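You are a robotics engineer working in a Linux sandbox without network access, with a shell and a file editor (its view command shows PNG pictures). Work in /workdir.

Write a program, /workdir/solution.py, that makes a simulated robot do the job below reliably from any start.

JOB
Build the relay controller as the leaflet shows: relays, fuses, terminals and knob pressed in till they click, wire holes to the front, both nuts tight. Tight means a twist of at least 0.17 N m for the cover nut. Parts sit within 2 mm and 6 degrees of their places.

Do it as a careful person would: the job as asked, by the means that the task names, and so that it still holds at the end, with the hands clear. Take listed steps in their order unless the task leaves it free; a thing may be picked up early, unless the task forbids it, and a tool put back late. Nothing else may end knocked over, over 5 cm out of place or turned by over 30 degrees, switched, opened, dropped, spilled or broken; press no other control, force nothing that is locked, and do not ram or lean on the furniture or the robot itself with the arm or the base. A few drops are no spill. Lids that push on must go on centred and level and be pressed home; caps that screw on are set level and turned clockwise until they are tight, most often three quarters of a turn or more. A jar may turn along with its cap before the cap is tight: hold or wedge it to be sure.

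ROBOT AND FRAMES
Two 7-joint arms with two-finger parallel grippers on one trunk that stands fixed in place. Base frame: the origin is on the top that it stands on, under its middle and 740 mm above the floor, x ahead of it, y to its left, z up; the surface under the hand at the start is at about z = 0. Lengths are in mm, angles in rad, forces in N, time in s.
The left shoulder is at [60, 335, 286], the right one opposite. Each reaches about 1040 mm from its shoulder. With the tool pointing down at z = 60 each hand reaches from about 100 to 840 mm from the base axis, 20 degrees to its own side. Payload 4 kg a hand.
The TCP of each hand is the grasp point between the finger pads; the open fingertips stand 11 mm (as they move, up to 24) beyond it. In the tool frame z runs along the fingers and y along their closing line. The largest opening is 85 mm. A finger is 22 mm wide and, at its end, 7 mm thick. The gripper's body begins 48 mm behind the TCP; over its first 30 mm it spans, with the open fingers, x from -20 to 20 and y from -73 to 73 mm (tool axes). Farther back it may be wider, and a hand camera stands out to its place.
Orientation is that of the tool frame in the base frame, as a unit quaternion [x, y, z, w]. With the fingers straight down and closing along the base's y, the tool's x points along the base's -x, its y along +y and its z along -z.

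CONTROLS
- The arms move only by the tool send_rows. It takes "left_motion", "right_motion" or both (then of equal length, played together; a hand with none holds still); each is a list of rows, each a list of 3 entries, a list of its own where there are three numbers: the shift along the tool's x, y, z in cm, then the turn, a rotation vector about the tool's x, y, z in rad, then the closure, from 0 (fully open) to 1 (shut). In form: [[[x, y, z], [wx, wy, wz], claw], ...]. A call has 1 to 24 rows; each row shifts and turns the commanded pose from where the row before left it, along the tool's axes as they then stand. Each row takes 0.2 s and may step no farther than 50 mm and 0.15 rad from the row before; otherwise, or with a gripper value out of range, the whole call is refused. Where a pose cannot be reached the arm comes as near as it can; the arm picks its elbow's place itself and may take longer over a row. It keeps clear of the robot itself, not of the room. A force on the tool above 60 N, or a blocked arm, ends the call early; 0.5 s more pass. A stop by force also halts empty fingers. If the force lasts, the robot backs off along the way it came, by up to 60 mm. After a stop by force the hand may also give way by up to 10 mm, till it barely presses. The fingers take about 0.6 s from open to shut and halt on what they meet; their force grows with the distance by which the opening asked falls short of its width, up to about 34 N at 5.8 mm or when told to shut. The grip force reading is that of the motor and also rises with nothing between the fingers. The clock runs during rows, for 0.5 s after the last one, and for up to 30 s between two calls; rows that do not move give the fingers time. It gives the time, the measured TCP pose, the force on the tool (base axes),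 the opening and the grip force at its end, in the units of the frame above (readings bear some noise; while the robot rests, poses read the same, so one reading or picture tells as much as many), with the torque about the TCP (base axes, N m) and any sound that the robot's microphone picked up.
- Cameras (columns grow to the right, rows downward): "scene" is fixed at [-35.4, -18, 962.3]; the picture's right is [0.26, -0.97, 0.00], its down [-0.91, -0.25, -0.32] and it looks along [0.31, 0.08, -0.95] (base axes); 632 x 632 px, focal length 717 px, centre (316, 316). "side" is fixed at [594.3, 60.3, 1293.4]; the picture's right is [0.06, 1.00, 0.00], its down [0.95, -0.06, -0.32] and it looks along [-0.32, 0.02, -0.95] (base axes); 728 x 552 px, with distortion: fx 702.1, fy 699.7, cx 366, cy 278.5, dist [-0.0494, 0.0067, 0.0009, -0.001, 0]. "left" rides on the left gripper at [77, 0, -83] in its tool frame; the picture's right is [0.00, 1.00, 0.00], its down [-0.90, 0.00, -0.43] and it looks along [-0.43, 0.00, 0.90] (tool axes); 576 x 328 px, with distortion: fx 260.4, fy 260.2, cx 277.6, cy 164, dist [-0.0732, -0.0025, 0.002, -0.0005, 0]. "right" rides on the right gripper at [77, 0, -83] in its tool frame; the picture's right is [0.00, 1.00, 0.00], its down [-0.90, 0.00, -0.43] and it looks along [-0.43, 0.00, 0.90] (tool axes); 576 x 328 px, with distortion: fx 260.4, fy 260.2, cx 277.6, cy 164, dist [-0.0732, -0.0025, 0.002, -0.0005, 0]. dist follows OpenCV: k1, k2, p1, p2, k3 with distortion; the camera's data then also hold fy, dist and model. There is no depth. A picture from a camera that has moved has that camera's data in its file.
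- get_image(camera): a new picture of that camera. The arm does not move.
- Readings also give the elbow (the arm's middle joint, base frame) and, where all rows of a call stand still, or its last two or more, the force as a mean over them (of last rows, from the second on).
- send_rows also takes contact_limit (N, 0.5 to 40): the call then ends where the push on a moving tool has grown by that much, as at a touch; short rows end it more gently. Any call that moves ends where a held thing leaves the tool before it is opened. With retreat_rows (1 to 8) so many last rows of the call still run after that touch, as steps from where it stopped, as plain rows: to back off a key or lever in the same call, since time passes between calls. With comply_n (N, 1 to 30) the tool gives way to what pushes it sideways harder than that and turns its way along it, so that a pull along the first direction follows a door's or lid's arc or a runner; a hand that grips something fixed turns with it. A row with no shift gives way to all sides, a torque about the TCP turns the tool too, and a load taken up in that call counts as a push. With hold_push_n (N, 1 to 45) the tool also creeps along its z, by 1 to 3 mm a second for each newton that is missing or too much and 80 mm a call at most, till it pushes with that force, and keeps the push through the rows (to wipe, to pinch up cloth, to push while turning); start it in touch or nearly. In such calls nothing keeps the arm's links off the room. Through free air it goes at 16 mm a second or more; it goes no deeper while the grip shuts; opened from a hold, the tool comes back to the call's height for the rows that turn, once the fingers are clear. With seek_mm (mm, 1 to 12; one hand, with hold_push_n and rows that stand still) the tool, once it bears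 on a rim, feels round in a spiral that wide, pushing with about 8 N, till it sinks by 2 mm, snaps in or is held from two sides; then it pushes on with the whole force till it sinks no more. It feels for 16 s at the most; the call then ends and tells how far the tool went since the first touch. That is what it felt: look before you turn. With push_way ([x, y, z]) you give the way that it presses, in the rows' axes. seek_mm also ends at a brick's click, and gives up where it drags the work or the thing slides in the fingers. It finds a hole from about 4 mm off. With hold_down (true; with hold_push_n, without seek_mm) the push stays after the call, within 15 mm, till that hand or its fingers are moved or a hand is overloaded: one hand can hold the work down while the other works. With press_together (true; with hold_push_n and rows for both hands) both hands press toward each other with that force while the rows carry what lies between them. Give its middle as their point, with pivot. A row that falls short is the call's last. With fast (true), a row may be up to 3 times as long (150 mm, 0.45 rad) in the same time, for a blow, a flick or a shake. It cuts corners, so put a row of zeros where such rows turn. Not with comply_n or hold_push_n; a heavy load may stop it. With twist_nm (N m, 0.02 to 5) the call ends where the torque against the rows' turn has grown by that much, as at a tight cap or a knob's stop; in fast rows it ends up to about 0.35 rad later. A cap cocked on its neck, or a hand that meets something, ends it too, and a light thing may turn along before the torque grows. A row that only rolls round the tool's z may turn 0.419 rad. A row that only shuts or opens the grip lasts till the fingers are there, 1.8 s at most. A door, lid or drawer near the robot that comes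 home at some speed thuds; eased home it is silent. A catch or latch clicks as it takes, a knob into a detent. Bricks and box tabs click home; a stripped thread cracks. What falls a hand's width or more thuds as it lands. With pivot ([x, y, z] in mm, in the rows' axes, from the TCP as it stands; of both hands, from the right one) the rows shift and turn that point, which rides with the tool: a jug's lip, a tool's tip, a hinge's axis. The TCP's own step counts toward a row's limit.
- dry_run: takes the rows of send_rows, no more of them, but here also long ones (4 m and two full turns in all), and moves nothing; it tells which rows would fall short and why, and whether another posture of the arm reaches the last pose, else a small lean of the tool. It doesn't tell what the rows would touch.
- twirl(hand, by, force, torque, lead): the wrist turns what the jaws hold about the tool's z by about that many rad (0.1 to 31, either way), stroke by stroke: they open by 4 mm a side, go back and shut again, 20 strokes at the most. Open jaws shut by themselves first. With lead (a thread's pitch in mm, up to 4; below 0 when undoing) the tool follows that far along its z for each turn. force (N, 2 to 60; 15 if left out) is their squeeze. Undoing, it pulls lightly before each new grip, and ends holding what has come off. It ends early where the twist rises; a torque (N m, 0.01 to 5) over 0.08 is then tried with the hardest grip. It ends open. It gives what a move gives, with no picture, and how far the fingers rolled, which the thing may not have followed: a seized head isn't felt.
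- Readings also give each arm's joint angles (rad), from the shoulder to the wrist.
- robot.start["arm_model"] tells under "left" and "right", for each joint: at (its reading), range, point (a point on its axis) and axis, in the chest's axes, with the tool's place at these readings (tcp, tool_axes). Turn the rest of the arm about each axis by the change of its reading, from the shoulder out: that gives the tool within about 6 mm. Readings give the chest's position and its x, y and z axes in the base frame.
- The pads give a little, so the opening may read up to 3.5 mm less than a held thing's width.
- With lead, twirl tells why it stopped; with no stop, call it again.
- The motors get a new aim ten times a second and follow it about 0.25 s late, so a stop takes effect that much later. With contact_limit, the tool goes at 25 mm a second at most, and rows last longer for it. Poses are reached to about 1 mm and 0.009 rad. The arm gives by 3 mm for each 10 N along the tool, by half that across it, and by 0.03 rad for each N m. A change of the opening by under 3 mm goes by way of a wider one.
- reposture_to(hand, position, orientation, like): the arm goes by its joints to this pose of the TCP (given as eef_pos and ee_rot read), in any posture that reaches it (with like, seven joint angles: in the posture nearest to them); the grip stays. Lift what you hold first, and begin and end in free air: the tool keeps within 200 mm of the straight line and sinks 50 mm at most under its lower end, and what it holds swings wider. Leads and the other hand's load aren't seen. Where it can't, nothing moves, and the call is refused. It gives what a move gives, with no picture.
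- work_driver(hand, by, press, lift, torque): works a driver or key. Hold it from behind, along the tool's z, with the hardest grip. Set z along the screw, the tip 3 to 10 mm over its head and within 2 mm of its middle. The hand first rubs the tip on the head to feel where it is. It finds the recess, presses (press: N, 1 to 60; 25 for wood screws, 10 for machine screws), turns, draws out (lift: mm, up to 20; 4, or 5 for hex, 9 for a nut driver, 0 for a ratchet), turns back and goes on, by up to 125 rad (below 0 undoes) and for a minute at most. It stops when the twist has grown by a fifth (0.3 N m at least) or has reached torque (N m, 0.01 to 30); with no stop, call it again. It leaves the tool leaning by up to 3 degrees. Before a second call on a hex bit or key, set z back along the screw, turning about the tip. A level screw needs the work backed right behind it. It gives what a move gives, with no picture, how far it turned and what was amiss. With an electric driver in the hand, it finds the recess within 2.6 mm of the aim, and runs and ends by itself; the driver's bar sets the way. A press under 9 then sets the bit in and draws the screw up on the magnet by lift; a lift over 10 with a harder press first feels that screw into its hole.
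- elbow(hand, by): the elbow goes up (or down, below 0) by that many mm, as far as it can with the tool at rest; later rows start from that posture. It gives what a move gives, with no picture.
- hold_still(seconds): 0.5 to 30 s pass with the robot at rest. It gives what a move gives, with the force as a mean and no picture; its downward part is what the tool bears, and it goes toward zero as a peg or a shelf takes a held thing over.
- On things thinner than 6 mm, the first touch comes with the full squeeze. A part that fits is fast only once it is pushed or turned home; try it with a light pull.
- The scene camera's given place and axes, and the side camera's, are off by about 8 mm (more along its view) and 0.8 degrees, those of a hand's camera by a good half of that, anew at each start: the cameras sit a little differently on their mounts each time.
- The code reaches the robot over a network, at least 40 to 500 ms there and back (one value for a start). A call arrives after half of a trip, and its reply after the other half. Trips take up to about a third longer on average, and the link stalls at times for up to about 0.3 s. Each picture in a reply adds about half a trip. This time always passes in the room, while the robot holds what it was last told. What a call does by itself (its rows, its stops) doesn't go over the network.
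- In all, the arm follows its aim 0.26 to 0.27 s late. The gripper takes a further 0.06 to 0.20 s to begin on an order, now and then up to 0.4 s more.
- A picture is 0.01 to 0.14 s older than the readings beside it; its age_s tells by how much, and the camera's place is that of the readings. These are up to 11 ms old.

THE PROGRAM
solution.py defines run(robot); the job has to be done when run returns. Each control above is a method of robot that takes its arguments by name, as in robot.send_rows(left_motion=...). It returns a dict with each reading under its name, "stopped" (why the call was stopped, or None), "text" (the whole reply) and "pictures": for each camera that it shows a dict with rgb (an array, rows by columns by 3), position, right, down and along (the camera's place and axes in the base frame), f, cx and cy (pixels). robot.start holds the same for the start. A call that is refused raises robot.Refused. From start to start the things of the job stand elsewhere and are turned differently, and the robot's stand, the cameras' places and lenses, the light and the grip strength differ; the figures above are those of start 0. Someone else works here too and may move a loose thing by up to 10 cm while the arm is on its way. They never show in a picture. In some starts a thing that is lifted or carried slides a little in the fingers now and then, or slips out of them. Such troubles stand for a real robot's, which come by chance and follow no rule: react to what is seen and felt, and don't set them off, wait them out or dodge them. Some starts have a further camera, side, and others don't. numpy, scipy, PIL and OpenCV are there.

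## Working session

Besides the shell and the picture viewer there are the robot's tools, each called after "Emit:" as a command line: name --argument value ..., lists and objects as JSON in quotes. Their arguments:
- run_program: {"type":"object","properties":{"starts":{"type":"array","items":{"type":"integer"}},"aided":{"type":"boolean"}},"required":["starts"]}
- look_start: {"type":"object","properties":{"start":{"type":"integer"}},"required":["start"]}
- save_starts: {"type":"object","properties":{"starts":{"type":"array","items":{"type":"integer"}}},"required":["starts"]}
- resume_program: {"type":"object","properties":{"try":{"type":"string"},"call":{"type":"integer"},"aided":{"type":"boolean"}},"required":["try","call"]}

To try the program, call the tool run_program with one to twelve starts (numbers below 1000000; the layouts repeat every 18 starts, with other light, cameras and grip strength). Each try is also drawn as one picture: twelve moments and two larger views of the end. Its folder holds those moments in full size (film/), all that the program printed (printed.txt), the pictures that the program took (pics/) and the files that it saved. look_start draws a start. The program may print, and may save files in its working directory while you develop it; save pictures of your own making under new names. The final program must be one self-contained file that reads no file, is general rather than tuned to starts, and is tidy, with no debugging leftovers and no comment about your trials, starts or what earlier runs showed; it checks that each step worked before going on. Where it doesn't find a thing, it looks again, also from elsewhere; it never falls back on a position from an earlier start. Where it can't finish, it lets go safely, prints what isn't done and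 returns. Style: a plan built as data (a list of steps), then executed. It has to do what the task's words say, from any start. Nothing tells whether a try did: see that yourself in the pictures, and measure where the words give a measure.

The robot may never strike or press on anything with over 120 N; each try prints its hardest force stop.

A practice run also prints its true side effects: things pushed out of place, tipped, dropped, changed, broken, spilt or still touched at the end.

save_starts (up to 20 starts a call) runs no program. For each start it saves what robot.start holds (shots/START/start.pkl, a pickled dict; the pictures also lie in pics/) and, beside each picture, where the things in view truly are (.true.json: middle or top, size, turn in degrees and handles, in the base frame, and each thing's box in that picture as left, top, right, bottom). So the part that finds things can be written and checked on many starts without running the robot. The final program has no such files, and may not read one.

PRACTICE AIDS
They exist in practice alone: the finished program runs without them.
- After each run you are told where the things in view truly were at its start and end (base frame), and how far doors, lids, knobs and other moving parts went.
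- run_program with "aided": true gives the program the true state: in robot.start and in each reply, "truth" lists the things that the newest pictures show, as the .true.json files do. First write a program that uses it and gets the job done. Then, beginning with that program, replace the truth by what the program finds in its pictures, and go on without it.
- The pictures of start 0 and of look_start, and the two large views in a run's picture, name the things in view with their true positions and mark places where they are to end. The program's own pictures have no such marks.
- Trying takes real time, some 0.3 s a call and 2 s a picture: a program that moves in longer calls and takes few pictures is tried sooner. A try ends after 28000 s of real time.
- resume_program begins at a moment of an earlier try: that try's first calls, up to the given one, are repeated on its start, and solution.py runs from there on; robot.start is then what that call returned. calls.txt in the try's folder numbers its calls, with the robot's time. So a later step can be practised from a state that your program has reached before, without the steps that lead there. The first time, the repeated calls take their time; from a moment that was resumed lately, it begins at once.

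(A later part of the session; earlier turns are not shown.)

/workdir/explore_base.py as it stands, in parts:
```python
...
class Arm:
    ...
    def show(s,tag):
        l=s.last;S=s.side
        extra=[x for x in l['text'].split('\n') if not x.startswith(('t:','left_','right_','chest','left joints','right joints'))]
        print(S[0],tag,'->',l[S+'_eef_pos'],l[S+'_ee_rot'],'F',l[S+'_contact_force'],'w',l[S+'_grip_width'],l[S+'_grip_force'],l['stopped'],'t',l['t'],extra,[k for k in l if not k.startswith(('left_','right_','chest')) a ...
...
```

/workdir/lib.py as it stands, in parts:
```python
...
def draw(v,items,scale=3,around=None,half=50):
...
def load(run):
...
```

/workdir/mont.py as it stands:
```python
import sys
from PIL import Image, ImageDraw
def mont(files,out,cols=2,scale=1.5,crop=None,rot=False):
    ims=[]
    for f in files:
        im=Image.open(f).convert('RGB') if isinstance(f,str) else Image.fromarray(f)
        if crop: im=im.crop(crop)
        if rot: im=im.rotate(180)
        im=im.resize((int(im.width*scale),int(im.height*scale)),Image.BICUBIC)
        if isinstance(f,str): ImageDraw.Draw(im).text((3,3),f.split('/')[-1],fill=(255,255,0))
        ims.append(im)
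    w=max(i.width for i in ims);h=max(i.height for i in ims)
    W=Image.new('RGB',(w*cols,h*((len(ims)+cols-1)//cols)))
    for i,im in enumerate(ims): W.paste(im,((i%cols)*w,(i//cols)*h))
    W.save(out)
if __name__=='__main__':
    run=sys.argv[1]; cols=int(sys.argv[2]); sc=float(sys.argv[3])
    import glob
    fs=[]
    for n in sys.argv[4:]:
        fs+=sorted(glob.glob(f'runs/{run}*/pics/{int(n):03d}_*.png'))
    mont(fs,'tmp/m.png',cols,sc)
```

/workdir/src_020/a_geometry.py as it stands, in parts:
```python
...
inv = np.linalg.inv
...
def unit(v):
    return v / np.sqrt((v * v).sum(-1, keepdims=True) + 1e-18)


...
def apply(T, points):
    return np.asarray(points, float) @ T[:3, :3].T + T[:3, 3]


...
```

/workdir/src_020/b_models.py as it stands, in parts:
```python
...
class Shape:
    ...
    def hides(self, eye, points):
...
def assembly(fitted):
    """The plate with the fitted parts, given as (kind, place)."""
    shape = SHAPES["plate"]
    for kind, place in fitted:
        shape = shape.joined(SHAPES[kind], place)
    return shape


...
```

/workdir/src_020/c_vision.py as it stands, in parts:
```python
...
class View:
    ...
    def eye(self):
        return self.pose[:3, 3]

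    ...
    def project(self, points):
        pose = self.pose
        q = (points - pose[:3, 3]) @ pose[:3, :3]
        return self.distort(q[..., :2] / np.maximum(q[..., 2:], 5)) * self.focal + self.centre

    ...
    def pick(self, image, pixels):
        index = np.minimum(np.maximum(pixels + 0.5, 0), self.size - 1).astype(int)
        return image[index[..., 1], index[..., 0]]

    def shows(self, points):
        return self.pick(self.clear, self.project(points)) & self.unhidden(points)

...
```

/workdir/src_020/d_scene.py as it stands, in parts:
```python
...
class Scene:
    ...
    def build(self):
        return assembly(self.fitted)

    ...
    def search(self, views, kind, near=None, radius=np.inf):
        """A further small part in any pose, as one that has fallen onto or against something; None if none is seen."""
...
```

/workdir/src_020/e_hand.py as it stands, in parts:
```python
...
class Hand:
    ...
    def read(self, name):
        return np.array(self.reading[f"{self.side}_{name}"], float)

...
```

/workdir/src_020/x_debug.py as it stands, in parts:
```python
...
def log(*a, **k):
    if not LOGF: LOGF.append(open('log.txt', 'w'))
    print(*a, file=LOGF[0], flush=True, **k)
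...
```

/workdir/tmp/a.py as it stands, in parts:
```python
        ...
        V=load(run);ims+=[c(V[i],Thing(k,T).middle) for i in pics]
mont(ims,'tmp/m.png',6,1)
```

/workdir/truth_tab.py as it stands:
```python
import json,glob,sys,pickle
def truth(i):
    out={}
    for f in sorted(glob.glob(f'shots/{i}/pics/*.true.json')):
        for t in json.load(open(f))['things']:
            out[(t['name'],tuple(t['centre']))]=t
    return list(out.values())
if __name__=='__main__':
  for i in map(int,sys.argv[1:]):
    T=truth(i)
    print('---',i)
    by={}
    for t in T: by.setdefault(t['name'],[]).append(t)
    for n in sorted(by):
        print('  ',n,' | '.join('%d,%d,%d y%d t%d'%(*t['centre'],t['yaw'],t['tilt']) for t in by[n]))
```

Emit:
run_program --starts '[93,94,95,98,99,100,102,104,106,107]' --aided true

```text
start 93: the program ran to its end; ended at 1175 s after 510 calls; force stops 0; side effects: none; picture: runs/020_start93/film.png
truly, at the start (base frame, mm): spacer middle [479.0, 101.0, 6.0], turned 61.0 degrees; spacer middle [208.0, -97.0, 6.0], turned 101.0 degrees; spacer middle [162.0, 240.0, 6.0], turned -68.0 degrees; spacer middle [227.0, -69.0, 14.0], turned -176.0 degrees; controller board middle [231.0, 372.0, 41.0], turned -144.0 degrees; controller cover middle [410.0, 355.0, 37.0], turned -114.0 degrees; plug-in relay middle [410.0, -85.0, 26.0], turned -90.0 degrees; plug-in relay middle [410.0, -145.0, 26.0], turned -90.0 degrees; plug-in relay middle [410.0, -205.0, 26.0], turned -90.0 degrees; green terminal middle [290.0, -85.0, 25.0], turned -90.0 degrees; green terminal middle [290.0, -145.0, 25.0], turned -90.0 degrees; supply terminal middle [290.0, -205.0, 25.0], turned -90.0 degrees; red fuse middle [350.0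, -85.0, 24.0], turned -90.0 degrees; blue fuse middle [350.0, -145.0, 24.0], turned -90.0 degrees; cover nut middle [240.0, 104.0, 15.0], turned -90.0 degrees; cover nut middle [240.0, 36.0, 15.0], turned -90.0 degrees
truly, at the end (base frame, mm): spacer middle [322.0, 135.0, 22.0], turned 100.0 degrees; spacer middle [366.0, 18.0, 22.0], turned 103.0 degrees; spacer middle [293.0, 132.0, 22.0], turned -116.0 degrees; spacer middle [366.0, 122.0, 22.0], turned -130.0 degrees; controller board middle [231.0, 372.0, 41.0], turned -144.0 degrees; controller cover middle [410.0, 355.0, 37.0], turned -114.0 degrees; plug-in relay middle [410.0, -85.0, 26.0], turned -90.0 degrees; plug-in relay middle [410.0, -145.0, 26.0], turned -90.0 degrees; plug-in relay middle [410.0, -205.0, 26.0], turned -90.0 degrees; green terminal middle [290.0, -85.0, 25.0], turned -90.0 degrees; green terminal middle [290.0, -145.0, 25.0], turned -90.0 degrees; supply terminal middle [290.0, -205.0, 25.0], turned -90.0 degrees; red fuse middle [350.0, -85.0, 24.0], turned -90.0 degrees; blue fuse middle [350.0, -145.0, 24.0], turned -90.0 degrees; cover nut middle [240.0, 104.0, 15.0], turned -90.0 degrees; cover nut middle [240.0, 36.0, 15.0], turned -90.0 degrees
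slip on spacer: the spacer has slipped out of the fingers
slip on spacer: no spacer is in sight
slip on spacer: the spacer is no longer where it was
slip on spacer: no spacer is in sight
slip on spacer: the spacer is no longer where it was
slip on spacer: no spacer is in sight
slip on spacer: the spacer is no longer where it was
slip on spacer: no spacer is in sight
slip on spacer: the spacer is no longer where it was
Not done 3

start 94: the program ran to its end; ended at 2785 s after 1018 calls; force stops 0; side effects: none; picture: runs/020_start94/film.png
truly, at the start (base frame, mm): spacer middle [406.0, 182.0, 14.0], turned -132.0 degrees; spacer middle [601.0, -182.0, 6.0], turned 31.0 degrees; spacer middle [156.0, 131.0, 6.0], turned -145.0 degrees; spacer middle [451.0, -129.0, 14.0], turned -61.0 degrees; controller board middle [236.0, 338.0, 45.0], turned -77.0 degrees; controller cover middle [401.0, 378.0, 37.0], turned 124.0 degrees; plug-in relay middle [410.0, -85.0, 26.0], turned -90.0 degrees; plug-in relay middle [410.0, -145.0, 26.0], turned -90.0 degrees; plug-in relay middle [410.0, -205.0, 26.0], turned -90.0 degrees; green terminal middle [290.0, -85.0, 25.0], turned -90.0 degrees; green terminal middle [235.0, -141.0, 15.0], turned 95.0 degrees; supply terminal middle [290.0, -205.0, 25.0], turned -90.0 degrees; red fuse middle [350.0, -85.0, 24.0], turned -90.0 degrees; blue fuse middle [350.0, -145.0, 24.0], turned -90.0 degrees; cover nut middle [233.0, 171.0, 15.0], turned 58.0 degrees; cover nut middle [240.0, 36.0, 15.0], turned -90.0 degrees
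truly, at the end (base frame, mm): spacer middle [363.0, 120.0, 22.0], turned -88.0 degrees; spacer middle [292.0, 134.0, 22.0], turned 28.0 degrees; spacer middle [286.0, 9.0, 22.0], turned -62.0 degrees; spacer middle [359.0, 16.0, 22.0], turned 163.0 degrees; controller board middle [325.0, 70.0, 57.0], turned -92.0 degrees; controller cover middle [325.0, 70.0, 45.0], turned -93.0 degrees; plug-in relay middle [327.0, 115.0, 47.0], turned -92.0 degrees; plug-in relay middle [326.0, 88.0, 47.0], turned -92.0 degrees; plug-in relay middle [325.0, 61.0, 47.0], turned -92.0 degrees; green terminal middle [289.0, 45.0, 45.0], turned -92.0 degrees; green terminal middle [291.0, 97.0, 45.0], turned -91.0 degrees; supply terminal middle [361.0, 98.0, 45.0], turned -92.0 degrees; red fuse middle [344.0, 5.0, 34.0], turned -87.0 degrees; blue fuse middle [360.0, 38.0, 45.0], turned -92.0 degrees; cover nut middle [322.0, 2.0, 81.0], turned 34.0 degrees; cover nut middle [328.0, 138.0, 81.0], turned -115.0 degrees
slip on spacer: the spacer has slipped out of the fingers
slip on spacer: the spacer has slipped out of the fingers
click in red fuse: the red fuse has slipped out of the fingers
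click in red fuse: no red fuse is in sight
click in red fuse: no grip on the red fuse is free
click in red fuse: no red fuse is in sight
click in red fuse: no grip on the red fuse is free
click in red fuse: no red fuse is in sight
click in red fuse: no grip on the red fuse is free
click in red fuse: no red fuse is in sight
Not done 9
click in supply terminal: the supply terminal has slipped out of the fingers
screw on nut: the nut has slipped out of the fingers

start 95: the program ran to its end; ended at 1953 s after 844 calls; force stops 0; side effects: none; picture: runs/020_start95/film.png
truly, at the start (base frame, mm): spacer middle [204.0, -21.0, 6.0], turned -22.0 degrees; spacer middle [280.0, 216.0, 14.0], turned -110.0 degrees; spacer middle [240.0, -57.0, 14.0], turned 84.0 degrees; spacer middle [160.0, -104.0, 6.0], turned -73.0 degrees; controller board middle [204.0, 361.0, 39.0], turned -89.0 degrees; controller cover middle [424.0, 282.0, 37.0], turned -84.0 degrees; plug-in relay middle [410.0, -85.0, 26.0], turned -90.0 degrees; plug-in relay middle [410.0, -145.0, 26.0], turned -90.0 degrees; plug-in relay middle [410.0, -205.0, 26.0], turned -90.0 degrees; green terminal middle [290.0, -85.0, 25.0], turned -90.0 degrees; green terminal middle [290.0, -145.0, 25.0], turned -90.0 degrees; supply terminal middle [290.0, -205.0, 25.0], turned -90.0 degrees; red fuse middle [350.0, -85.0, 24.0], turned -90.0 degrees; blue fuse middle [353.0, -135.0, 19.0], turned 13.0 degrees; cover nut middle [240.0, 104.0, 15.0], turned -90.0 degrees; cover nut middle [240.0, 36.0, 15.0], turned -90.0 degrees
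truly, at the end (base frame, mm): spacer middle [366.0, 17.0, 22.0], turned -25.0 degrees; spacer middle [295.0, 132.0, 22.0], turned -59.0 degrees; spacer middle [367.0, 121.0, 22.0], turned 91.0 degrees; spacer middle [294.0, 8.0, 22.0], turned -21.0 degrees; controller board middle [331.0, 70.0, 57.0], turned -90.0 degrees; controller cover middle [330.0, 69.0, 45.0], turned -90.0 degrees; plug-in relay middle [331.0, 88.0, 47.0], turned -91.0 degrees; plug-in relay middle [331.0, 115.0, 47.0], turned 89.0 degrees; plug-in relay middle [331.0, 61.0, 47.0], turned -91.0 degrees; green terminal middle [296.0, 96.0, 45.0], turned -91.0 degrees; green terminal middle [295.0, 44.0, 45.0], turned -91.0 degrees; supply terminal middle [366.0, 99.0, 45.0], turned -91.0 degrees; red fuse middle [367.0, 69.0, 45.0], turned -91.0 degrees; blue fuse middle [366.0, 39.0, 45.0], turned -90.0 degrees; cover nut middle [330.0, 2.0, 81.0], turned -146.0 degrees; cover nut middle [331.0, 138.0, 81.0], turned -114.0 degrees
slip on spacer: the spacer has slipped out of the fingers
lower over studs board: the board has slipped out of the fingers
click in relay: the relay has slipped out of the fingers
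click in relay: no relay is in sight
click in red fuse: the red fuse has slipped out of the fingers
click in knob: the knob has slipped out of the fingers

start 98: the program ran to its end; ended at 2620 s after 990 calls; force stops 0; side effects: none; picture: runs/020_start98/film.png
truly, at the start (base frame, mm): spacer middle [308.0, 199.0, 14.0], turned 102.0 degrees; spacer middle [474.0, 147.0, 6.0], turned -26.0 degrees; spacer middle [201.0, -162.0, 6.0], turned -26.0 degrees; spacer middle [378.0, -404.0, 6.0], turned 145.0 degrees; controller board middle [187.0, 122.0, 37.0], turned -74.0 degrees; controller cover middle [396.0, 185.0, 37.0], turned -90.0 degrees; plug-in relay middle [410.0, -185.0, 26.0], turned -90.0 degrees; plug-in relay middle [410.0, -245.0, 26.0], turned -90.0 degrees; plug-in relay middle [410.0, -305.0, 26.0], turned -90.0 degrees; green terminal middle [290.0, -185.0, 25.0], turned -90.0 degrees; green terminal middle [290.0, -245.0, 25.0], turned -90.0 degrees; supply terminal middle [290.0, -305.0, 25.0], turned -90.0 degrees; red fuse middle [350.0, -185.0, 24.0], turned -90.0 degrees; blue fuse middle [350.0, -245.0, 24.0], turned -90.0 degrees; cover nut middle [240.0, 4.0, 15.0], turned -90.0 degrees; cover nut middle [240.0, -64.0, 15.0], turned -90.0 degrees
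truly, at the end (base frame, mm): spacer middle [366.0, -81.0, 22.0], turned 49.0 degrees; spacer middle [361.0, 23.0, 22.0], turned -26.0 degrees; spacer middle [295.0, -95.0, 22.0], turned -31.0 degrees; controller board middle [327.0, -31.0, 57.0], turned -87.0 degrees; controller cover middle [328.0, -31.0, 45.0], turned -87.0 degrees; plug-in relay middle [325.0, 14.0, 47.0], turned -87.0 degrees; plug-in relay middle [326.0, -13.0, 47.0], turned -87.0 degrees; plug-in relay middle [327.0, -40.0, 47.0], turned -87.0 degrees; green terminal middle [293.0, -59.0, 45.0], turned -87.0 degrees; green terminal middle [291.0, -7.0, 46.0], turned -87.0 degrees; supply terminal middle [352.0, -130.0, 17.0], turned 3.0 degrees; red fuse middle [363.0, -29.0, 45.0], turned -88.0 degrees; blue fuse middle [364.0, -59.0, 45.0], turned -88.0 degrees; cover nut middle [324.0, 37.0, 81.0], turned -114.0 degrees; cover nut middle [330.0, -99.0, 81.0], turned -117.0 degrees; knob middle [329.0, -69.0, 83.0], turned -1.0 degrees
slip on spacer: the spacer has slipped out of the fingers
slip on spacer: the spacer has slipped out of the fingers
click in supply terminal: the supply terminal has slipped out of the fingers
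click in supply terminal: no supply terminal is in sight
click in supply terminal: no supply terminal is in sight
click in supply terminal: no supply terminal is in sight
click in supply terminal: the supply terminal is no longer where it was
click in supply terminal: no supply terminal is in sight
click in supply terminal: no supply terminal is in sight
click in supply terminal: no supply terminal is in sight
Not done 12
click in knob: the knob has slipped out of the fingers
click in knob: no knob is in sight

start 99: the program ran to its end; ended at 3578 s after 1202 calls; force stops 0; side effects: none; picture: runs/020_start99/film.png
truly, at the start (base frame, mm): spacer middle [479.0, -170.0, 6.0], turned -31.0 degrees; spacer middle [479.0, 156.0, 6.0], turned 31.0 degrees; spacer middle [208.0, -168.0, 6.0], turned -90.0 degrees; spacer middle [298.0, 87.0, 14.0], turned -124.0 degrees; controller board middle [200.0, 168.0, 39.0], turned 143.0 degrees; controller cover middle [396.0, 185.0, 37.0], turned -90.0 degrees; plug-in relay middle [410.0, -185.0, 26.0], turned -90.0 degrees; plug-in relay middle [410.0, -245.0, 26.0], turned -90.0 degrees; plug-in relay middle [410.0, -305.0, 26.0], turned -90.0 degrees; green terminal middle [290.0, -185.0, 25.0], turned -90.0 degrees; green terminal middle [290.0, -245.0, 25.0], turned -90.0 degrees; supply terminal middle [290.0, -305.0, 25.0], turned -90.0 degrees; red fuse middle [350.0, -185.0, 24.0], turned -90.0 degrees; blue fuse middle [350.0, -245.0, 24.0], turned -90.0 degrees; cover nut middle [240.0, 4.0, 15.0], turned -90.0 degrees; cover nut middle [240.0, -64.0, 15.0], turned -90.0 degrees
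truly, at the end (base frame, mm): spacer middle [294.0, 33.0, 22.0], turned 19.0 degrees; spacer middle [293.0, -91.0, 22.0], turned 176.0 degrees; spacer middle [365.0, -81.0, 22.0], turned -179.0 degrees; controller board middle [329.0, -30.0, 57.0], turned -90.0 degrees; controller cover middle [329.0, -29.0, 45.0], turned -90.0 degrees; plug-in relay middle [329.0, 15.0, 47.0], turned 90.0 degrees; plug-in relay middle [329.0, -12.0, 47.0], turned -90.0 degrees; plug-in relay middle [329.0, -39.0, 47.0], turned -90.0 degrees; green terminal middle [294.0, -4.0, 45.0], turned -91.0 degrees; green terminal middle [294.0, -56.0, 45.0], turned -90.0 degrees; supply terminal middle [368.0, -142.0, 17.0], turned 1.0 degrees; red fuse middle [365.0, -30.0, 45.0], turned -90.0 degrees; blue fuse middle [365.0, -60.0, 45.0], turned -90.0 degrees; cover nut middle [330.0, 39.0, 81.0], turned -98.0 degrees; cover nut middle [329.0, -97.0, 81.0], turned -104.0 degrees; knob middle [329.0, -68.0, 83.0], turned 174.0 degrees
slip on spacer: the spacer has slipped out of the fingers
slip on spacer: the spacer has slipped out of the fingers
click in relay: the relay has slipped out of the fingers
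click in relay: the relay is no longer where it was
click in relay: the relay is no longer where it was
click in supply terminal: the supply terminal has slipped out of the fingers
click in supply terminal: the supply terminal is no longer where it was
click in supply terminal: no supply terminal is in sight
click in supply terminal: the supply terminal is no longer where it was
click in supply terminal: no supply terminal is in sight
click in supply terminal: the supply terminal is no longer where it was
click in supply terminal: the supply terminal is no longer where it was
click in supply terminal: the supply terminal is no longer where it was
Not done 12
screw on nut: the nut has slipped out of the fingers

start 100: the program ran to its end; ended at 2365 s after 990 calls; force stops 0; side effects: none; picture: runs/020_start100/film.png
truly, at the start (base frame, mm): spacer middle [455.0, 269.0, 14.0], turned 40.0 degrees; spacer middle [208.0, -36.0, 6.0], turned 90.0 degrees; spacer middle [547.0, -179.0, 6.0], turned 92.0 degrees; spacer middle [475.0, -181.0, 6.0], turned 89.0 degrees; controller board middle [239.0, 311.0, 43.0], turned -175.0 degrees; controller cover middle [406.0, 383.0, 37.0], turned -104.0 degrees; plug-in relay middle [410.0, -85.0, 26.0], turned -90.0 degrees; plug-in relay middle [410.0, -145.0, 26.0], turned -90.0 degrees; plug-in relay middle [410.0, -205.0, 26.0], turned -90.0 degrees; green terminal middle [290.0, -85.0, 25.0], turned -90.0 degrees; green terminal middle [290.0, -145.0, 25.0], turned -90.0 degrees; supply terminal middle [290.0, -205.0, 25.0], turned -90.0 degrees; red fuse middle [350.0, -85.0, 24.0], turned -90.0 degrees; blue fuse middle [350.0, -145.0, 24.0], turned -90.0 degrees; cover nut middle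 [240.0, 104.0, 15.0], turned -90.0 degrees; cover nut middle [221.0, 54.0, 15.0], turned -138.0 degrees
truly, at the end (base frame, mm): spacer middle [294.0, 132.0, 22.0], turned 44.0 degrees; spacer middle [295.0, 8.0, 22.0], turned 9.0 degrees; spacer middle [367.0, 18.0, 22.0], turned 118.0 degrees; spacer middle [366.0, 122.0, 22.0], turned 93.0 degrees; controller board middle [330.0, 70.0, 57.0], turned -90.0 degrees; controller cover middle [330.0, 69.0, 45.0], turned -90.0 degrees; plug-in relay middle [330.0, 88.0, 47.0], turned -90.0 degrees; plug-in relay middle [326.0, 115.0, 53.0], turned -91.0 degrees; plug-in relay middle [330.0, 61.0, 47.0], turned -90.0 degrees; green terminal middle [295.0, 44.0, 45.0], turned -91.0 degrees; green terminal middle [295.0, 96.0, 45.0], turned -90.0 degrees; supply terminal middle [365.0, 100.0, 45.0], turned -90.0 degrees; red fuse middle [366.0, 70.0, 45.0], turned -91.0 degrees; blue fuse middle [366.0, 40.0, 45.0], turned -91.0 degrees; cover nut middle [330.0, 138.0, 81.0], turned -121.0 degrees; cover nut middle [331.0, 2.0, 81.0], turned -54.0 degrees
slip on spacer: the spacer has slipped out of the fingers
slip on spacer: the spacer has slipped out of the fingers
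click in relay: the relay has slipped out of the fingers
click in relay: no relay is in sight
click in relay: no grip on the relay is free
click in relay: no relay is in sight
click in relay: no grip on the relay is free
click in relay: no relay is in sight
click in relay: no grip on the relay is free
click in relay: no relay is in sight
Not done 7
screw on nut: the nut has slipped out of the fingers

start 102: the program ran to its end; ended at 1154 s after 535 calls; force stops 0; side effects: none; picture: runs/020_start102/film.png
truly, at the start (base frame, mm): spacer middle [112.0, -15.0, 6.0], turned -123.0 degrees; spacer middle [460.0, -90.0, 14.0], turned -59.0 degrees; spacer middle [385.0, -143.0, 14.0], turned -108.0 degrees; spacer middle [288.0, -358.0, 14.0], turned 108.0 degrees; controller board middle [169.0, 172.0, 34.0], turned 28.0 degrees; controller cover middle [367.0, 216.0, 37.0], turned 73.0 degrees; plug-in relay middle [410.0, -185.0, 26.0], turned -90.0 degrees; plug-in relay middle [410.0, -245.0, 26.0], turned -90.0 degrees; plug-in relay middle [410.0, -305.0, 26.0], turned -90.0 degrees; green terminal middle [290.0, -185.0, 25.0], turned -90.0 degrees; green terminal middle [290.0, -245.0, 25.0], turned -90.0 degrees; supply terminal middle [290.0, -305.0, 25.0], turned -90.0 degrees; red fuse middle [350.0, -185.0, 24.0], turned -90.0 degrees; blue fuse middle [350.0, -245.0, 24.0], turned -90.0 degrees; cover nut middle [240.0, 4.0, 15.0], turned -90.0 degrees; cover nut middle [226.0, -82.0, 15.0], turned -168.0 degrees
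truly, at the end (base frame, mm): spacer middle [294.0, 32.0, 22.0], turned -178.0 degrees; spacer middle [366.0, 22.0, 22.0], turned -25.0 degrees; spacer middle [323.0, -79.0, 22.0], turned 55.0 degrees; spacer middle [366.0, -82.0, 22.0], turned 83.0 degrees; controller board middle [169.0, 172.0, 34.0], turned 28.0 degrees; controller cover middle [367.0, 216.0, 37.0], turned 73.0 degrees; plug-in relay middle [410.0, -185.0, 26.0], turned -90.0 degrees; plug-in relay middle [410.0, -245.0, 26.0], turned -90.0 degrees; plug-in relay middle [410.0, -305.0, 26.0], turned -90.0 degrees; green terminal middle [290.0, -185.0, 25.0], turned -90.0 degrees; green terminal middle [290.0, -245.0, 25.0], turned -90.0 degrees; supply terminal middle [290.0, -305.0, 25.0], turned -90.0 degrees; red fuse middle [350.0, -185.0, 24.0], turned -90.0 degrees; blue fuse middle [350.0, -245.0, 24.0], turned -90.0 degrees; cover nut middle [240.0, 4.0, 15.0], turned -90.0 degrees; cover nut middle [226.0, -82.0, 15.0], turned -168.0 degrees
slip on spacer: the spacer has slipped out of the fingers
slip on spacer: the spacer has slipped out of the fingers
slip on spacer: no spacer is in sight
slip on spacer: no spacer is in sight
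slip on spacer: no spacer is in sight
slip on spacer: no spacer is in sight
slip on spacer: no spacer is in sight
slip on spacer: no spacer is in sight
slip on spacer: no spacer is in sight
slip on spacer: no spacer is in sight
Not done 3

start 104: the program ran to its end; ended at 1712 s after 732 calls; force stops 0; side effects: none; picture: runs/020_start104/film.png
truly, at the start (base frame, mm): spacer middle [417.0, 17.0, 14.0], turned 7.0 degrees; spacer middle [434.0, 167.0, 14.0], turned 116.0 degrees; spacer middle [163.0, 177.0, 6.0], turned -164.0 degrees; spacer middle [226.0, -119.0, 14.0], turned 112.0 degrees; controller board middle [235.0, 352.0, 43.0], turned -11.0 degrees; controller cover middle [396.0, 285.0, 37.0], turned -90.0 degrees; plug-in relay middle [410.0, -85.0, 26.0], turned -90.0 degrees; plug-in relay middle [410.0, -145.0, 26.0], turned -90.0 degrees; plug-in relay middle [410.0, -205.0, 26.0], turned -90.0 degrees; green terminal middle [290.0, -85.0, 25.0], turned -90.0 degrees; green terminal middle [290.0, -145.0, 25.0], turned -90.0 degrees; supply terminal middle [290.0, -205.0, 25.0], turned -90.0 degrees; red fuse middle [350.0, -85.0, 24.0], turned -90.0 degrees; blue fuse middle [350.0, -145.0, 24.0], turned -90.0 degrees; cover nut middle [240.0, 104.0, 15.0], turned -90.0 degrees; cover nut middle [240.0, 36.0, 15.0], turned -90.0 degrees
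truly, at the end (base frame, mm): spacer middle [366.0, 121.0, 22.0], turned 56.0 degrees; spacer middle [367.0, 17.0, 22.0], turned -159.0 degrees; spacer middle [294.0, 7.0, 22.0], turned -97.0 degrees; spacer middle [293.0, 130.0, 22.0], turned 47.0 degrees; controller board middle [330.0, 69.0, 57.0], turned -89.0 degrees; controller cover middle [330.0, 68.0, 45.0], turned -89.0 degrees; plug-in relay middle [330.0, 60.0, 47.0], turned -90.0 degrees; plug-in relay middle [330.0, 113.0, 47.0], turned -90.0 degrees; plug-in relay middle [330.0, 87.0, 47.0], turned -90.0 degrees; green terminal middle [295.0, 94.0, 45.0], turned -90.0 degrees; green terminal middle [296.0, 42.0, 45.0], turned -90.0 degrees; supply terminal middle [365.0, 99.0, 45.0], turned -89.0 degrees; red fuse middle [366.0, 69.0, 45.0], turned -90.0 degrees; blue fuse middle [367.0, 39.0, 45.0], turned -90.0 degrees; cover nut middle [330.0, 137.0, 81.0], turned -113.0 degrees; cover nut middle [331.0, 1.0, 81.0], turned -139.0 degrees
slip on spacer: the spacer has slipped out of the fingers
click in relay: the relay has slipped out of the fingers
click in relay: the fingers missed the relay
click in green terminal: the green terminal has slipped out of the fingers
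screw on nut: the nut has slipped out of the fingers
click in knob: the knob has slipped out of the fingers

start 106: the program ran to its end; ended at 1647 s after 699 calls; force stops 0; side effects: none; picture: runs/020_start106/film.png
truly, at the start (base frame, mm): spacer middle [183.0, 203.0, 6.0], turned -162.0 degrees; spacer middle [456.0, -99.0, 14.0], turned -174.0 degrees; spacer middle [343.0, 229.0, 14.0], turned -1.0 degrees; spacer middle [477.0, -30.0, 6.0], turned -91.0 degrees; controller board middle [225.0, 368.0, 44.0], turned -136.0 degrees; controller cover middle [404.0, 374.0, 37.0], turned 96.0 degrees; plug-in relay middle [410.0, -35.0, 26.0], turned -90.0 degrees; plug-in relay middle [410.0, -95.0, 26.0], turned -90.0 degrees; plug-in relay middle [410.0, -155.0, 26.0], turned -90.0 degrees; green terminal middle [290.0, -35.0, 25.0], turned -90.0 degrees; green terminal middle [290.0, -95.0, 25.0], turned -90.0 degrees; supply terminal middle [290.0, -155.0, 25.0], turned -90.0 degrees; red fuse middle [350.0, -35.0, 24.0], turned -90.0 degrees; blue fuse middle [350.0, -95.0, 24.0], turned -90.0 degrees; cover nut middle [228.0, 228.0, 15.0], turned 5.0 degrees; cover nut middle [242.0, 65.0, 15.0], turned -150.0 degrees
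truly, at the end (base frame, mm): spacer middle [295.0, 182.0, 22.0], turned 139.0 degrees; spacer middle [367.0, 68.0, 22.0], turned 129.0 degrees; spacer middle [367.0, 172.0, 22.0], turned 1.0 degrees; spacer middle [295.0, 58.0, 22.0], turned -3.0 degrees; controller board middle [331.0, 120.0, 57.0], turned -90.0 degrees; controller cover middle [331.0, 121.0, 45.0], turned -89.0 degrees; plug-in relay middle [331.0, 111.0, 47.0], turned -89.0 degrees; plug-in relay middle [331.0, 138.0, 47.0], turned -90.0 degrees; plug-in relay middle [331.0, 165.0, 47.0], turned -90.0 degrees; green terminal middle [296.0, 94.0, 45.0], turned -90.0 degrees; green terminal middle [296.0, 146.0, 45.0], turned -90.0 degrees; supply terminal middle [366.0, 150.0, 45.0], turned -90.0 degrees; red fuse middle [367.0, 120.0, 45.0], turned -90.0 degrees; blue fuse middle [367.0, 90.0, 45.0], turned -90.0 degrees; cover nut middle [331.0, 52.0, 81.0], turned -15.0 degrees; cover nut middle [331.0, 188.0, 81.0], turned -169.0 degrees
slip on spacer: the spacer is no longer where it was
slip on spacer: the spacer has slipped out of the fingers
lower over studs board: the board has slipped out of the fingers
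click in blue fuse: the blue fuse has slipped out of the fingers
screw on nut: the nut has slipped out of the fingers

start 107: the program ran to its end; ended at 2862 s after 998 calls; force stops 0; side effects: none; picture: runs/020_start107/film.png
truly, at the start (base frame, mm): spacer middle [456.0, 65.0, 14.0], turned -138.0 degrees; spacer middle [112.0, -151.0, 6.0], turned 133.0 degrees; spacer middle [238.0, -274.0, 14.0], turned 75.0 degrees; spacer middle [351.0, -362.0, 14.0], turned 111.0 degrees; controller board middle [235.0, 216.0, 45.0], turned 128.0 degrees; controller cover middle [396.0, 185.0, 37.0], turned -90.0 degrees; plug-in relay middle [410.0, -185.0, 26.0], turned -90.0 degrees; plug-in relay middle [410.0, -245.0, 26.0], turned -90.0 degrees; plug-in relay middle [410.0, -305.0, 26.0], turned -90.0 degrees; green terminal middle [290.0, -185.0, 25.0], turned -90.0 degrees; green terminal middle [290.0, -245.0, 25.0], turned -90.0 degrees; supply terminal middle [290.0, -305.0, 25.0], turned -90.0 degrees; red fuse middle [350.0, -185.0, 24.0], turned -90.0 degrees; blue fuse middle [350.0, -245.0, 24.0], turned -90.0 degrees; cover nut middle [237.0, 49.0, 15.0], turned 94.0 degrees; cover nut middle [240.0, -64.0, 15.0], turned -90.0 degrees
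truly, at the end (base frame, mm): spacer middle [294.0, -92.0, 22.0], turned -81.0 degrees; spacer middle [295.0, 31.0, 22.0], turned 62.0 degrees; spacer middle [367.0, -83.0, 22.0], turned 70.0 degrees; spacer middle [367.0, 21.0, 22.0], turned 148.0 degrees; controller board middle [331.0, -30.0, 57.0], turned -90.0 degrees; controller cover middle [332.0, -30.0, 45.0], turned -90.0 degrees; plug-in relay middle [331.0, 15.0, 47.0], turned -90.0 degrees; plug-in relay middle [331.0, -39.0, 47.0], turned -90.0 degrees; plug-in relay middle [331.0, -12.0, 47.0], turned -90.0 degrees; green terminal middle [296.0, -56.0, 45.0], turned -90.0 degrees; green terminal middle [296.0, -4.0, 45.0], turned -90.0 degrees; supply terminal middle [404.0, 3.0, 23.0], turned -77.0 degrees; red fuse middle [367.0, -30.0, 45.0], turned -90.0 degrees; blue fuse middle [367.0, -60.0, 45.0], turned -90.0 degrees; cover nut middle [331.0, 38.0, 81.0], turned 72.0 degrees; cover nut middle [331.0, -98.0, 81.0], turned -113.0 degrees
slip on spacer: the spacer has slipped out of the fingers
lower over studs board: the board has slipped out of the fingers
click in relay: the relay has slipped out of the fingers
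click in relay: the fingers missed the relay
click in red fuse: the red fuse has slipped out of the fingers
click in supply terminal: the supply terminal has slipped out of the fingers
click in supply terminal: no supply terminal is in sight
click in supply terminal: the supply terminal is no longer where it was
click in supply terminal: no supply terminal is in sight
click in supply terminal: no supply terminal is in sight
click in supply terminal: no supply terminal is in sight
click in supply terminal: no supply terminal is in sight
click in supply terminal: no supply terminal is in sight
Not done 12
```

```bash
cd /workdir; cat > show.sh <<'EOF'
#!/bin/bash
# show.sh RUN STEP [N] -> the step's log without moves; picture numbers folded
python3 - "$@" <<'PY'
import sys,glob,re
run,step=sys.argv[1],sys.argv[2];N=int(sys.argv[3]) if len(sys.argv)>3 else 45
blk=[b for b in open(glob.glob(f'/workdir/runs/{run}*/log.txt')[0]).read().split('===== ') if b.split()[0]==step][0]
kind=' '.join(blk.split('(')[0].split()[1:]);out=[];pics=[]
for l in blk.split('\n'):
    if 'PIC' in l: pics.append(l.split()[1]+l.split()[-1]);continue
    if l.startswith('   #') and not re.search('TOUCH|push=|twirl|heard|left the',l): continue
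    if l.startswith('seen') and kind not in l or l.startswith('controller') or l.startswith('STATE'): continue
    if pics: out.append('  pics '+(' '.join(pics) if len(pics)<5 else pics[0]+'..'+pics[-1]));pics=[]
    out.append(l[:190])
print('\n'.join(out[:N]))
PY
EOF
chmod +x show.sh; ./show.sh 020_start93 3 30; echo; ./show.sh 020_start102 2 24;  ./show.sh 020_start102 3 14; grep -c Traceback runs/020*/log.txt
```

```text
3 spacer (-36, -62, 0.0)
TROUBLE spacer no spacer is in sight
  pics l55..r70
in place spacer 6 None
seen spacer 0.46 [321.97 134.89  22.  ] (316.11 133.57 22.00 | yaw 12.7 tilt 90.0) 
carry True left 7.87 (22.3 0.0 15.0 | yaw 0.0 tilt 51.0) w12 c3.26 at (330.8 136.9 44.3 | yaw -167.3 tilt 39.0) to (309.3 24.3 30.8 | yaw 44.5 tilt 51.0)
  pics l71 l72 l73
search spacer 64 0.32 (327.88 136.04 22.46 | yaw -8.3 tilt 90.2)
TROUBLE spacer the spacer is no longer where it was
  pics l74..l99
in place spacer 6 None
search spacer 2808
TROUBLE spacer no spacer is in sight
  pics l100..r115
in place spacer 6 None
seen spacer 0.46 [321.94 134.81  22.  ] (316.08 133.51 22.00 | yaw 12.5 tilt 90.0) 
carry True left 7.86 (22.3 0.0 15.0 | yaw 0.0 tilt 51.0) w12 c3.26 at (330.8 136.8 44.3 | yaw -167.5 tilt 39.0) to (309.4 24.3 30.8 | yaw 44.5 tilt 51.0)
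  pics l116 l117 l118
search spacer 56 0.28 (321.32 131.46 14.70 | yaw -1.5 tilt 19.8)
TROUBLE spacer the spacer is no longer where it was
  pics l119..l144
in place spacer 6 None
search spacer 2800 0.27 (244.71 374.15 21.86 | yaw 2.9 tilt 79.9)
TROUBLE spacer no spacer is in sight
  pics l145..r160
in place spacer 6 None
seen spacer 0.48 [321.91 134.67  22.  ] (316.01 133.58 22.00 | yaw 10.5 tilt 90.0) 
carry True left 7.85 (22.3 0.0 15.0 | yaw 0.0 tilt 51.0) w12 c3.26 at (330.8 136.3 44.3 | yaw -169.5 tilt 39.0) to (309.3 24.2 30.8 | yaw 44.5 tilt 51.0)
  pics l161 l162 l163
search spacer 52 0.20 (319.33 134.50 22.11 | yaw -10.2 tilt 93.4)

2 spacer (-36, 62, 0.0)
carry True left 2.85 (-8.1 0.0 28.9 | yaw 0.0 tilt 10.0) w12 c2.17 at (118.2 -20.7 28.9 | yaw 135.0 tilt 10.0) to (292.8 24.1 44.7 | yaw 74.9 tilt 10.0)
  pics l63 l64
found spacer 0.67 (112.45 -15.44 -0.00 | yaw -0.0 tilt 0.0) moved [-0.06 -0.43 -0.  ] 
carry True left 2.85 (-8.1 0.0 28.9 | yaw 0.0 tilt 10.0) w12 c2.17 at (118.2 -21.2 28.9 | yaw 135.0 tilt 10.0) to (292.8 24.1 44.7 | yaw 74.9 tilt 10.0)
  pics l65
load spacer 0.63 swung 0.63 0.6  slide [-1.05 -0.06  0.57] across -0.50 along 1.09 turn [-0.23  0.13  0.04]
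  short of the seat by [-0.11 -0.49  0.32] turned [ 0.12 -0.19  0.34]
      truth spacer [294.0, 32.0, 22.0] -178.0 0
  pics l66
confirm spacer 0.52

3 spacer (-36, -62, 0.0)
TROUBLE spacer no spacer is in sight
  pics l67..l82
in place spacer 6 None
TROUBLE spacer no spacer is in sight
  pics l83..r108
in place spacer 6 None
search spacer 2856
TROUBLE spacer no spacer is in sight
  pics l109..l124
in place spacer 6 None
TROUBLE spacer no spacer is in sight
  pics l125..r150
in place spacer 6 None
runs/020_start100/log.txt:0
runs/020_start102/log.txt:0
runs/020_start104/log.txt:0
runs/020_start106/log.txt:0
runs/020_start107/log.txt:0
runs/020_start93/log.txt:0
runs/020_start94/log.txt:0
runs/020_start95/log.txt:0
runs/020_start98/log.txt:0
runs/020_start99/log.txt:0
```

```bash
cd /workdir && cat > tmp/v.py <<'EOF'
from lib import *
# v.py out cols half scale  run:pics:x,y,z ...
cols,half,scale=int(sys.argv[1]),int(sys.argv[2]),int(sys.argv[3]);ims=[]
for a in sys.argv[4:]:
    run,pics,p=a.split(':');V=load(run);p=list(map(float,p.split(',')))
    for i in pics.split(','):
        for j in (range(int(i.split('-')[0]),int(i.split('-')[1])+1) if '-' in i else [int(i)]):
            im=draw(V[j],[],scale,p,half);cv2.putText(im,str(j),(3,14),0,.5,(255,255,0),1);ims.append(im)
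mont(ims,'tmp/m.png',cols,1)
EOF
python3 tmp/v.py 6 36 3 020_start93:65-70,71-73,94-96:322,135,22 020_start102:77-82,103-108:323,-79,22
```

```text
(no output)
```

View /workdir/tmp/m.png

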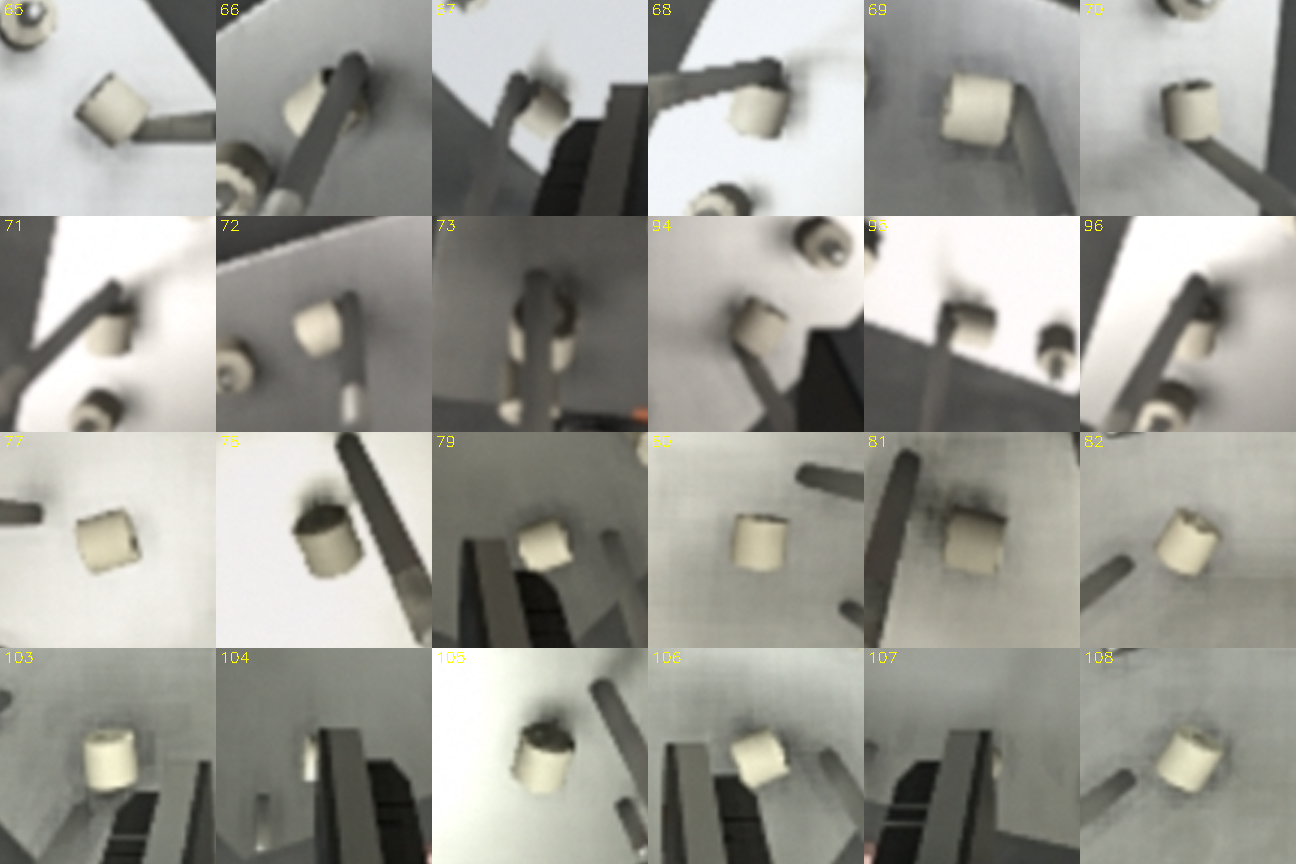

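```bash
cd /workdir && cat > tmp/f.py <<'EOF'
from lib import *
from multiprocessing import Pool
def f(run):
    V=load(run);A={'sp':[],'pl':[]}
    for i in range(22,min(V.n,110)):
        v=V[i];p=v.p
        if p['plate'] is None or not 0<len(p['fitted'])<5 or p['load']: V.pop(i);continue
        b=cv2.GaussianBlur(v.rgb/np.float32(255),(0,0),0.6)*v.lens.balance
        T=p['plate'];build=assembly(p['fitted']);eye=apply(inv(T),v.eye)
        P=np.array([(x+5.9*np.cos(a),y+5.9*np.sin(a),z) for _,(x,y,_) in p['fitted'] for a in np.arctan2(eye[1]-y,eye[0]-x)+np.array([-.6,0,.6]) for z in (4,8)]+[(x+4.4*np.cos(a),y+4.4*np.sin(a),12) for _,(x,y,_) in p['fitted'] for a in np.arctan2(eye[1]-y,eye[0]-x)+np.array([-.6,0,.6])])
        Q=np.array([(x,y,0) for x in range(-40,50,20) for y in range(-40,41,20)],float)
        for k,R in (('sp',P),('pl',Q)):
            ok=v.shows(apply(T,R))&~build.hides(eye,R+0.3*unit(eye-R))
            c=v.pick(b,v.project(apply(T,R[ok])));c=c[c.max(1)>0.25]
            A[k]+=list(((c[:,0]+c[:,1])/2-c[:,2])/c.max(1))
        V.pop(i)
    print(run,*[np.percentile(A[k],[5,25,50,75,95]) if A[k] else None for k in A],flush=True)
if __name__=='__main__':
    Pool(2).map(f,[os.path.basename(r) for r in sorted(glob.glob('runs/020_*')+glob.glob('runs/019_*'))],1)
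EOF
python3 tmp/f.py; ./show.sh 020_start94 9 26; ./show.sh 020_start100 7 26
```

```text
019_start73 [0.07 0.08 0.1  0.11 0.12] [-0.02 -0.    0.01  0.02  0.04]
019_start72 [0.04 0.07 0.09 0.12 0.15] [0.   0.02 0.03 0.04 0.06]
019_start74 [0.02 0.06 0.08 0.1  0.14] [-0.09 -0.03 -0.    0.01  0.02]
019_start76 [-0.    0.06  0.08  0.1   0.13] [-0.02 -0.01 -0.    0.01  0.02]
019_start78 [-0.03  0.03  0.06  0.1   0.13] [-0.14 -0.1  -0.04 -0.01  0.02]
019_start77 [0.04 0.07 0.08 0.11 0.14] [-0.01  0.01  0.01  0.01  0.05]
019_start79 None None
019_start83 [0.02 0.05 0.07 0.09 0.13] [-0.04 -0.01  0.    0.02  0.04]
019_start85 [0.02 0.06 0.08 0.11 0.13] [-0.05 -0.03  0.    0.02  0.04]
019_start88 [0.03 0.06 0.08 0.11 0.14] [-0.05 -0.03 -0.    0.01  0.03]
020_start100 [0.02 0.06 0.08 0.12 0.15] [-0.08 -0.05 -0.01  0.01  0.03]
020_start102 [0.02 0.05 0.07 0.11 0.14] [-0.07 -0.06 -0.02  0.    0.02]
020_start104 [0.04 0.07 0.09 0.13 0.14] [-0.07 -0.02  0.    0.02  0.03]
020_start106 [-0.45 -0.37 -0.17  0.08  0.13] [-0.39 -0.14 -0.04 -0.    0.03]
020_start93 [0.01 0.06 0.07 0.09 0.12] [-0.04 -0.02 -0.01  0.01  0.03]
020_start107 [0.05 0.08 0.09 0.11 0.14] [-0.02 -0.01  0.    0.01  0.03]
020_start95 [0.   0.05 0.07 0.1  0.13] [-0.07 -0.04 -0.02  0.    0.02]
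020_start94 [0.03 0.06 0.08 0.12 0.13] [-0.    0.01  0.02  0.03  0.05]
020_start99 [0.02 0.06 0.08 0.12 0.15] [-0.11 -0.05 -0.01  0.01  0.03]
020_start98 [0.04 0.06 0.07 0.1  0.14] [-0.11 -0.04 -0.02  0.    0.03]
9 red fuse (36, 0, 19.4)
carry True left 0.34 (-0.0 -0.0 40.5 | yaw 90.0 tilt 0.0) w9 c0.00 at (349.0 -84.4 54.5 | yaw 90.6 tilt 0.0) to (366.5 70.2 75.7 | yaw 89.6 tilt 0.0)
      truth red fuse [350.0, -85.0, 24.0] -90.0 0
  pics l80 l81
found red fuse 0.75 (349.93 -84.89 14.00 | yaw -0.1 tilt 0.0) moved [ 0.92 -0.51  0.  ] 
ways round red fuse 0.27 z[0. 0. 1.] x[ 1. -0.  0.] -0.39 z[-0. -0. -1.] x[ 1. -0.  0.]
carry True left 0.34 (-0.0 -0.0 40.5 | yaw 90.0 tilt 0.0) w9 c0.00 at (349.9 -84.9 54.5 | yaw 89.9 tilt 0.0) to (366.5 70.2 75.7 | yaw 89.6 tilt 0.0)
  TEST DROP red fuse at (359.6 9.0 141.1 | yaw 89.6 tilt 0.2)
TROUBLE red fuse the red fuse has slipped out of the fingers
      truth red fuse [347.0, 8.0, 34.0] -67.0 90
  pics l82..l97
in place red fuse 6 None
  pics l98
TROUBLE red fuse no red fuse is in sight
  pics l99..r124
in place red fuse 6 None
search red fuse 128 0.52 (356.45 11.72 31.06 | yaw 20.5 tilt 83.3)
seen red fuse 0.52 [344.85   7.28  32.52] (356.45 11.72 31.06 | yaw 20.5 tilt 83.3) askew
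carry False left None at (344.8 7.3 32.5 | yaw 90.0 tilt 0.0) to None
  pics l125 l126
search red fuse 16 0.58 (356.56 12.44 31.95 | yaw 28.0 tilt 85.4)
found red fuse 0.58 (356.56 12.44 31.95 | yaw 28.0 tilt 85.4) moved [0.33 0.08 0.43] askew
ways round red fuse 0.07 z[-0.9 -0.4  0.1] x[0.  0.1 1. ] -0.40 z[ 0.9  0.4 -0.1] x[0.  0.1 1. ]
  pics l127..l132
ways round red fuse 0.77 z[-0.9 -0.4  0.1] x[0.  0.1 1. ] -1.48 z[ 0.9  0.4 -0.1] x[0.  0.1 1. ]
carry False left None at (345.2 7.4 32.9 | yaw 90.0 tilt 0.0) to None
7 relay (0, 45, 19.4)
carry True right 0.62 (-0.0 -0.0 44.4 | yaw 90.0 tilt 0.0) w16 c0.00 at (410.2 -145.7 58.4 | yaw -88.6 tilt 0.0) to (330.6 114.9 79.6 | yaw -90.1 tilt 0.0)
      truth plug-in relay [331.0, 89.0, 47.0] -90.0 0
      truth plug-in relay [331.0, 62.0, 47.0] -90.0 0
  pics r82 r83
found relay 0.80 (410.06 -145.12 14.00 | yaw 0.1 tilt 0.0) moved [-0.18  0.55 -0.  ] 
ways round relay 0.68 z[0. 0. 1.] x[1. 0. 0.] -0.86 z[ 0. -0. -1.] x[1. 0. 0.]
carry True right 0.62 (-0.0 -0.0 44.4 | yaw 90.0 tilt 0.0) w16 c0.00 at (410.1 -145.1 58.4 | yaw -89.9 tilt 0.0) to (330.6 114.9 79.6 | yaw -90.1 tilt 0.0)
  pics r84
load relay 0.81 swung 0.79 -1.7  slide [-3.08 -0.06  4.7 ] across 0.11 along 5.61 turn [-0.13  0.12  0.18]
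  TEST DROP relay at (329.6 116.1 94.7 | yaw -89.9 tilt 0.2)
TROUBLE relay the relay has slipped out of the fingers
   #312 r t588 n22 (330.6 115.6 111.7 | yaw -90.0 tilt 0.3) F [-0.3  0.6  2.9] w0.2  stopped in row 3 (right hand): the held thing left the tool
      truth plug-in relay [331.0, 88.0, 47.0] -90.0 0
      truth plug-in relay [326.0, 115.0, 54.0] -91.0 15
  pics l85..l99
in place relay 6 None
  pics l100
   #351 l t667 n5 (329.2 114.6 89.4 | yaw 90.0 tilt 0.6) F [-1.1  1.1  2.4] w26.3 cl=6 stopped in row 4 (left hand): TOUCH
TROUBLE relay no relay is in sight
      truth plug-in relay [325.0, 115.0, 52.0] -91.0 19
  pics l101..r126
in place relay 6 None
search relay 152 0.64 (328.88 115.90 39.97 | yaw -2.6 tilt 16.9)
seen relay 0.64 [324.69 115.37  53.84] (328.88 115.90 39.97 | yaw -2.6 tilt 16.9) askew
carry False left None at (324.7 115.4 53.8 | yaw 90.0 tilt 0.0) to None
```

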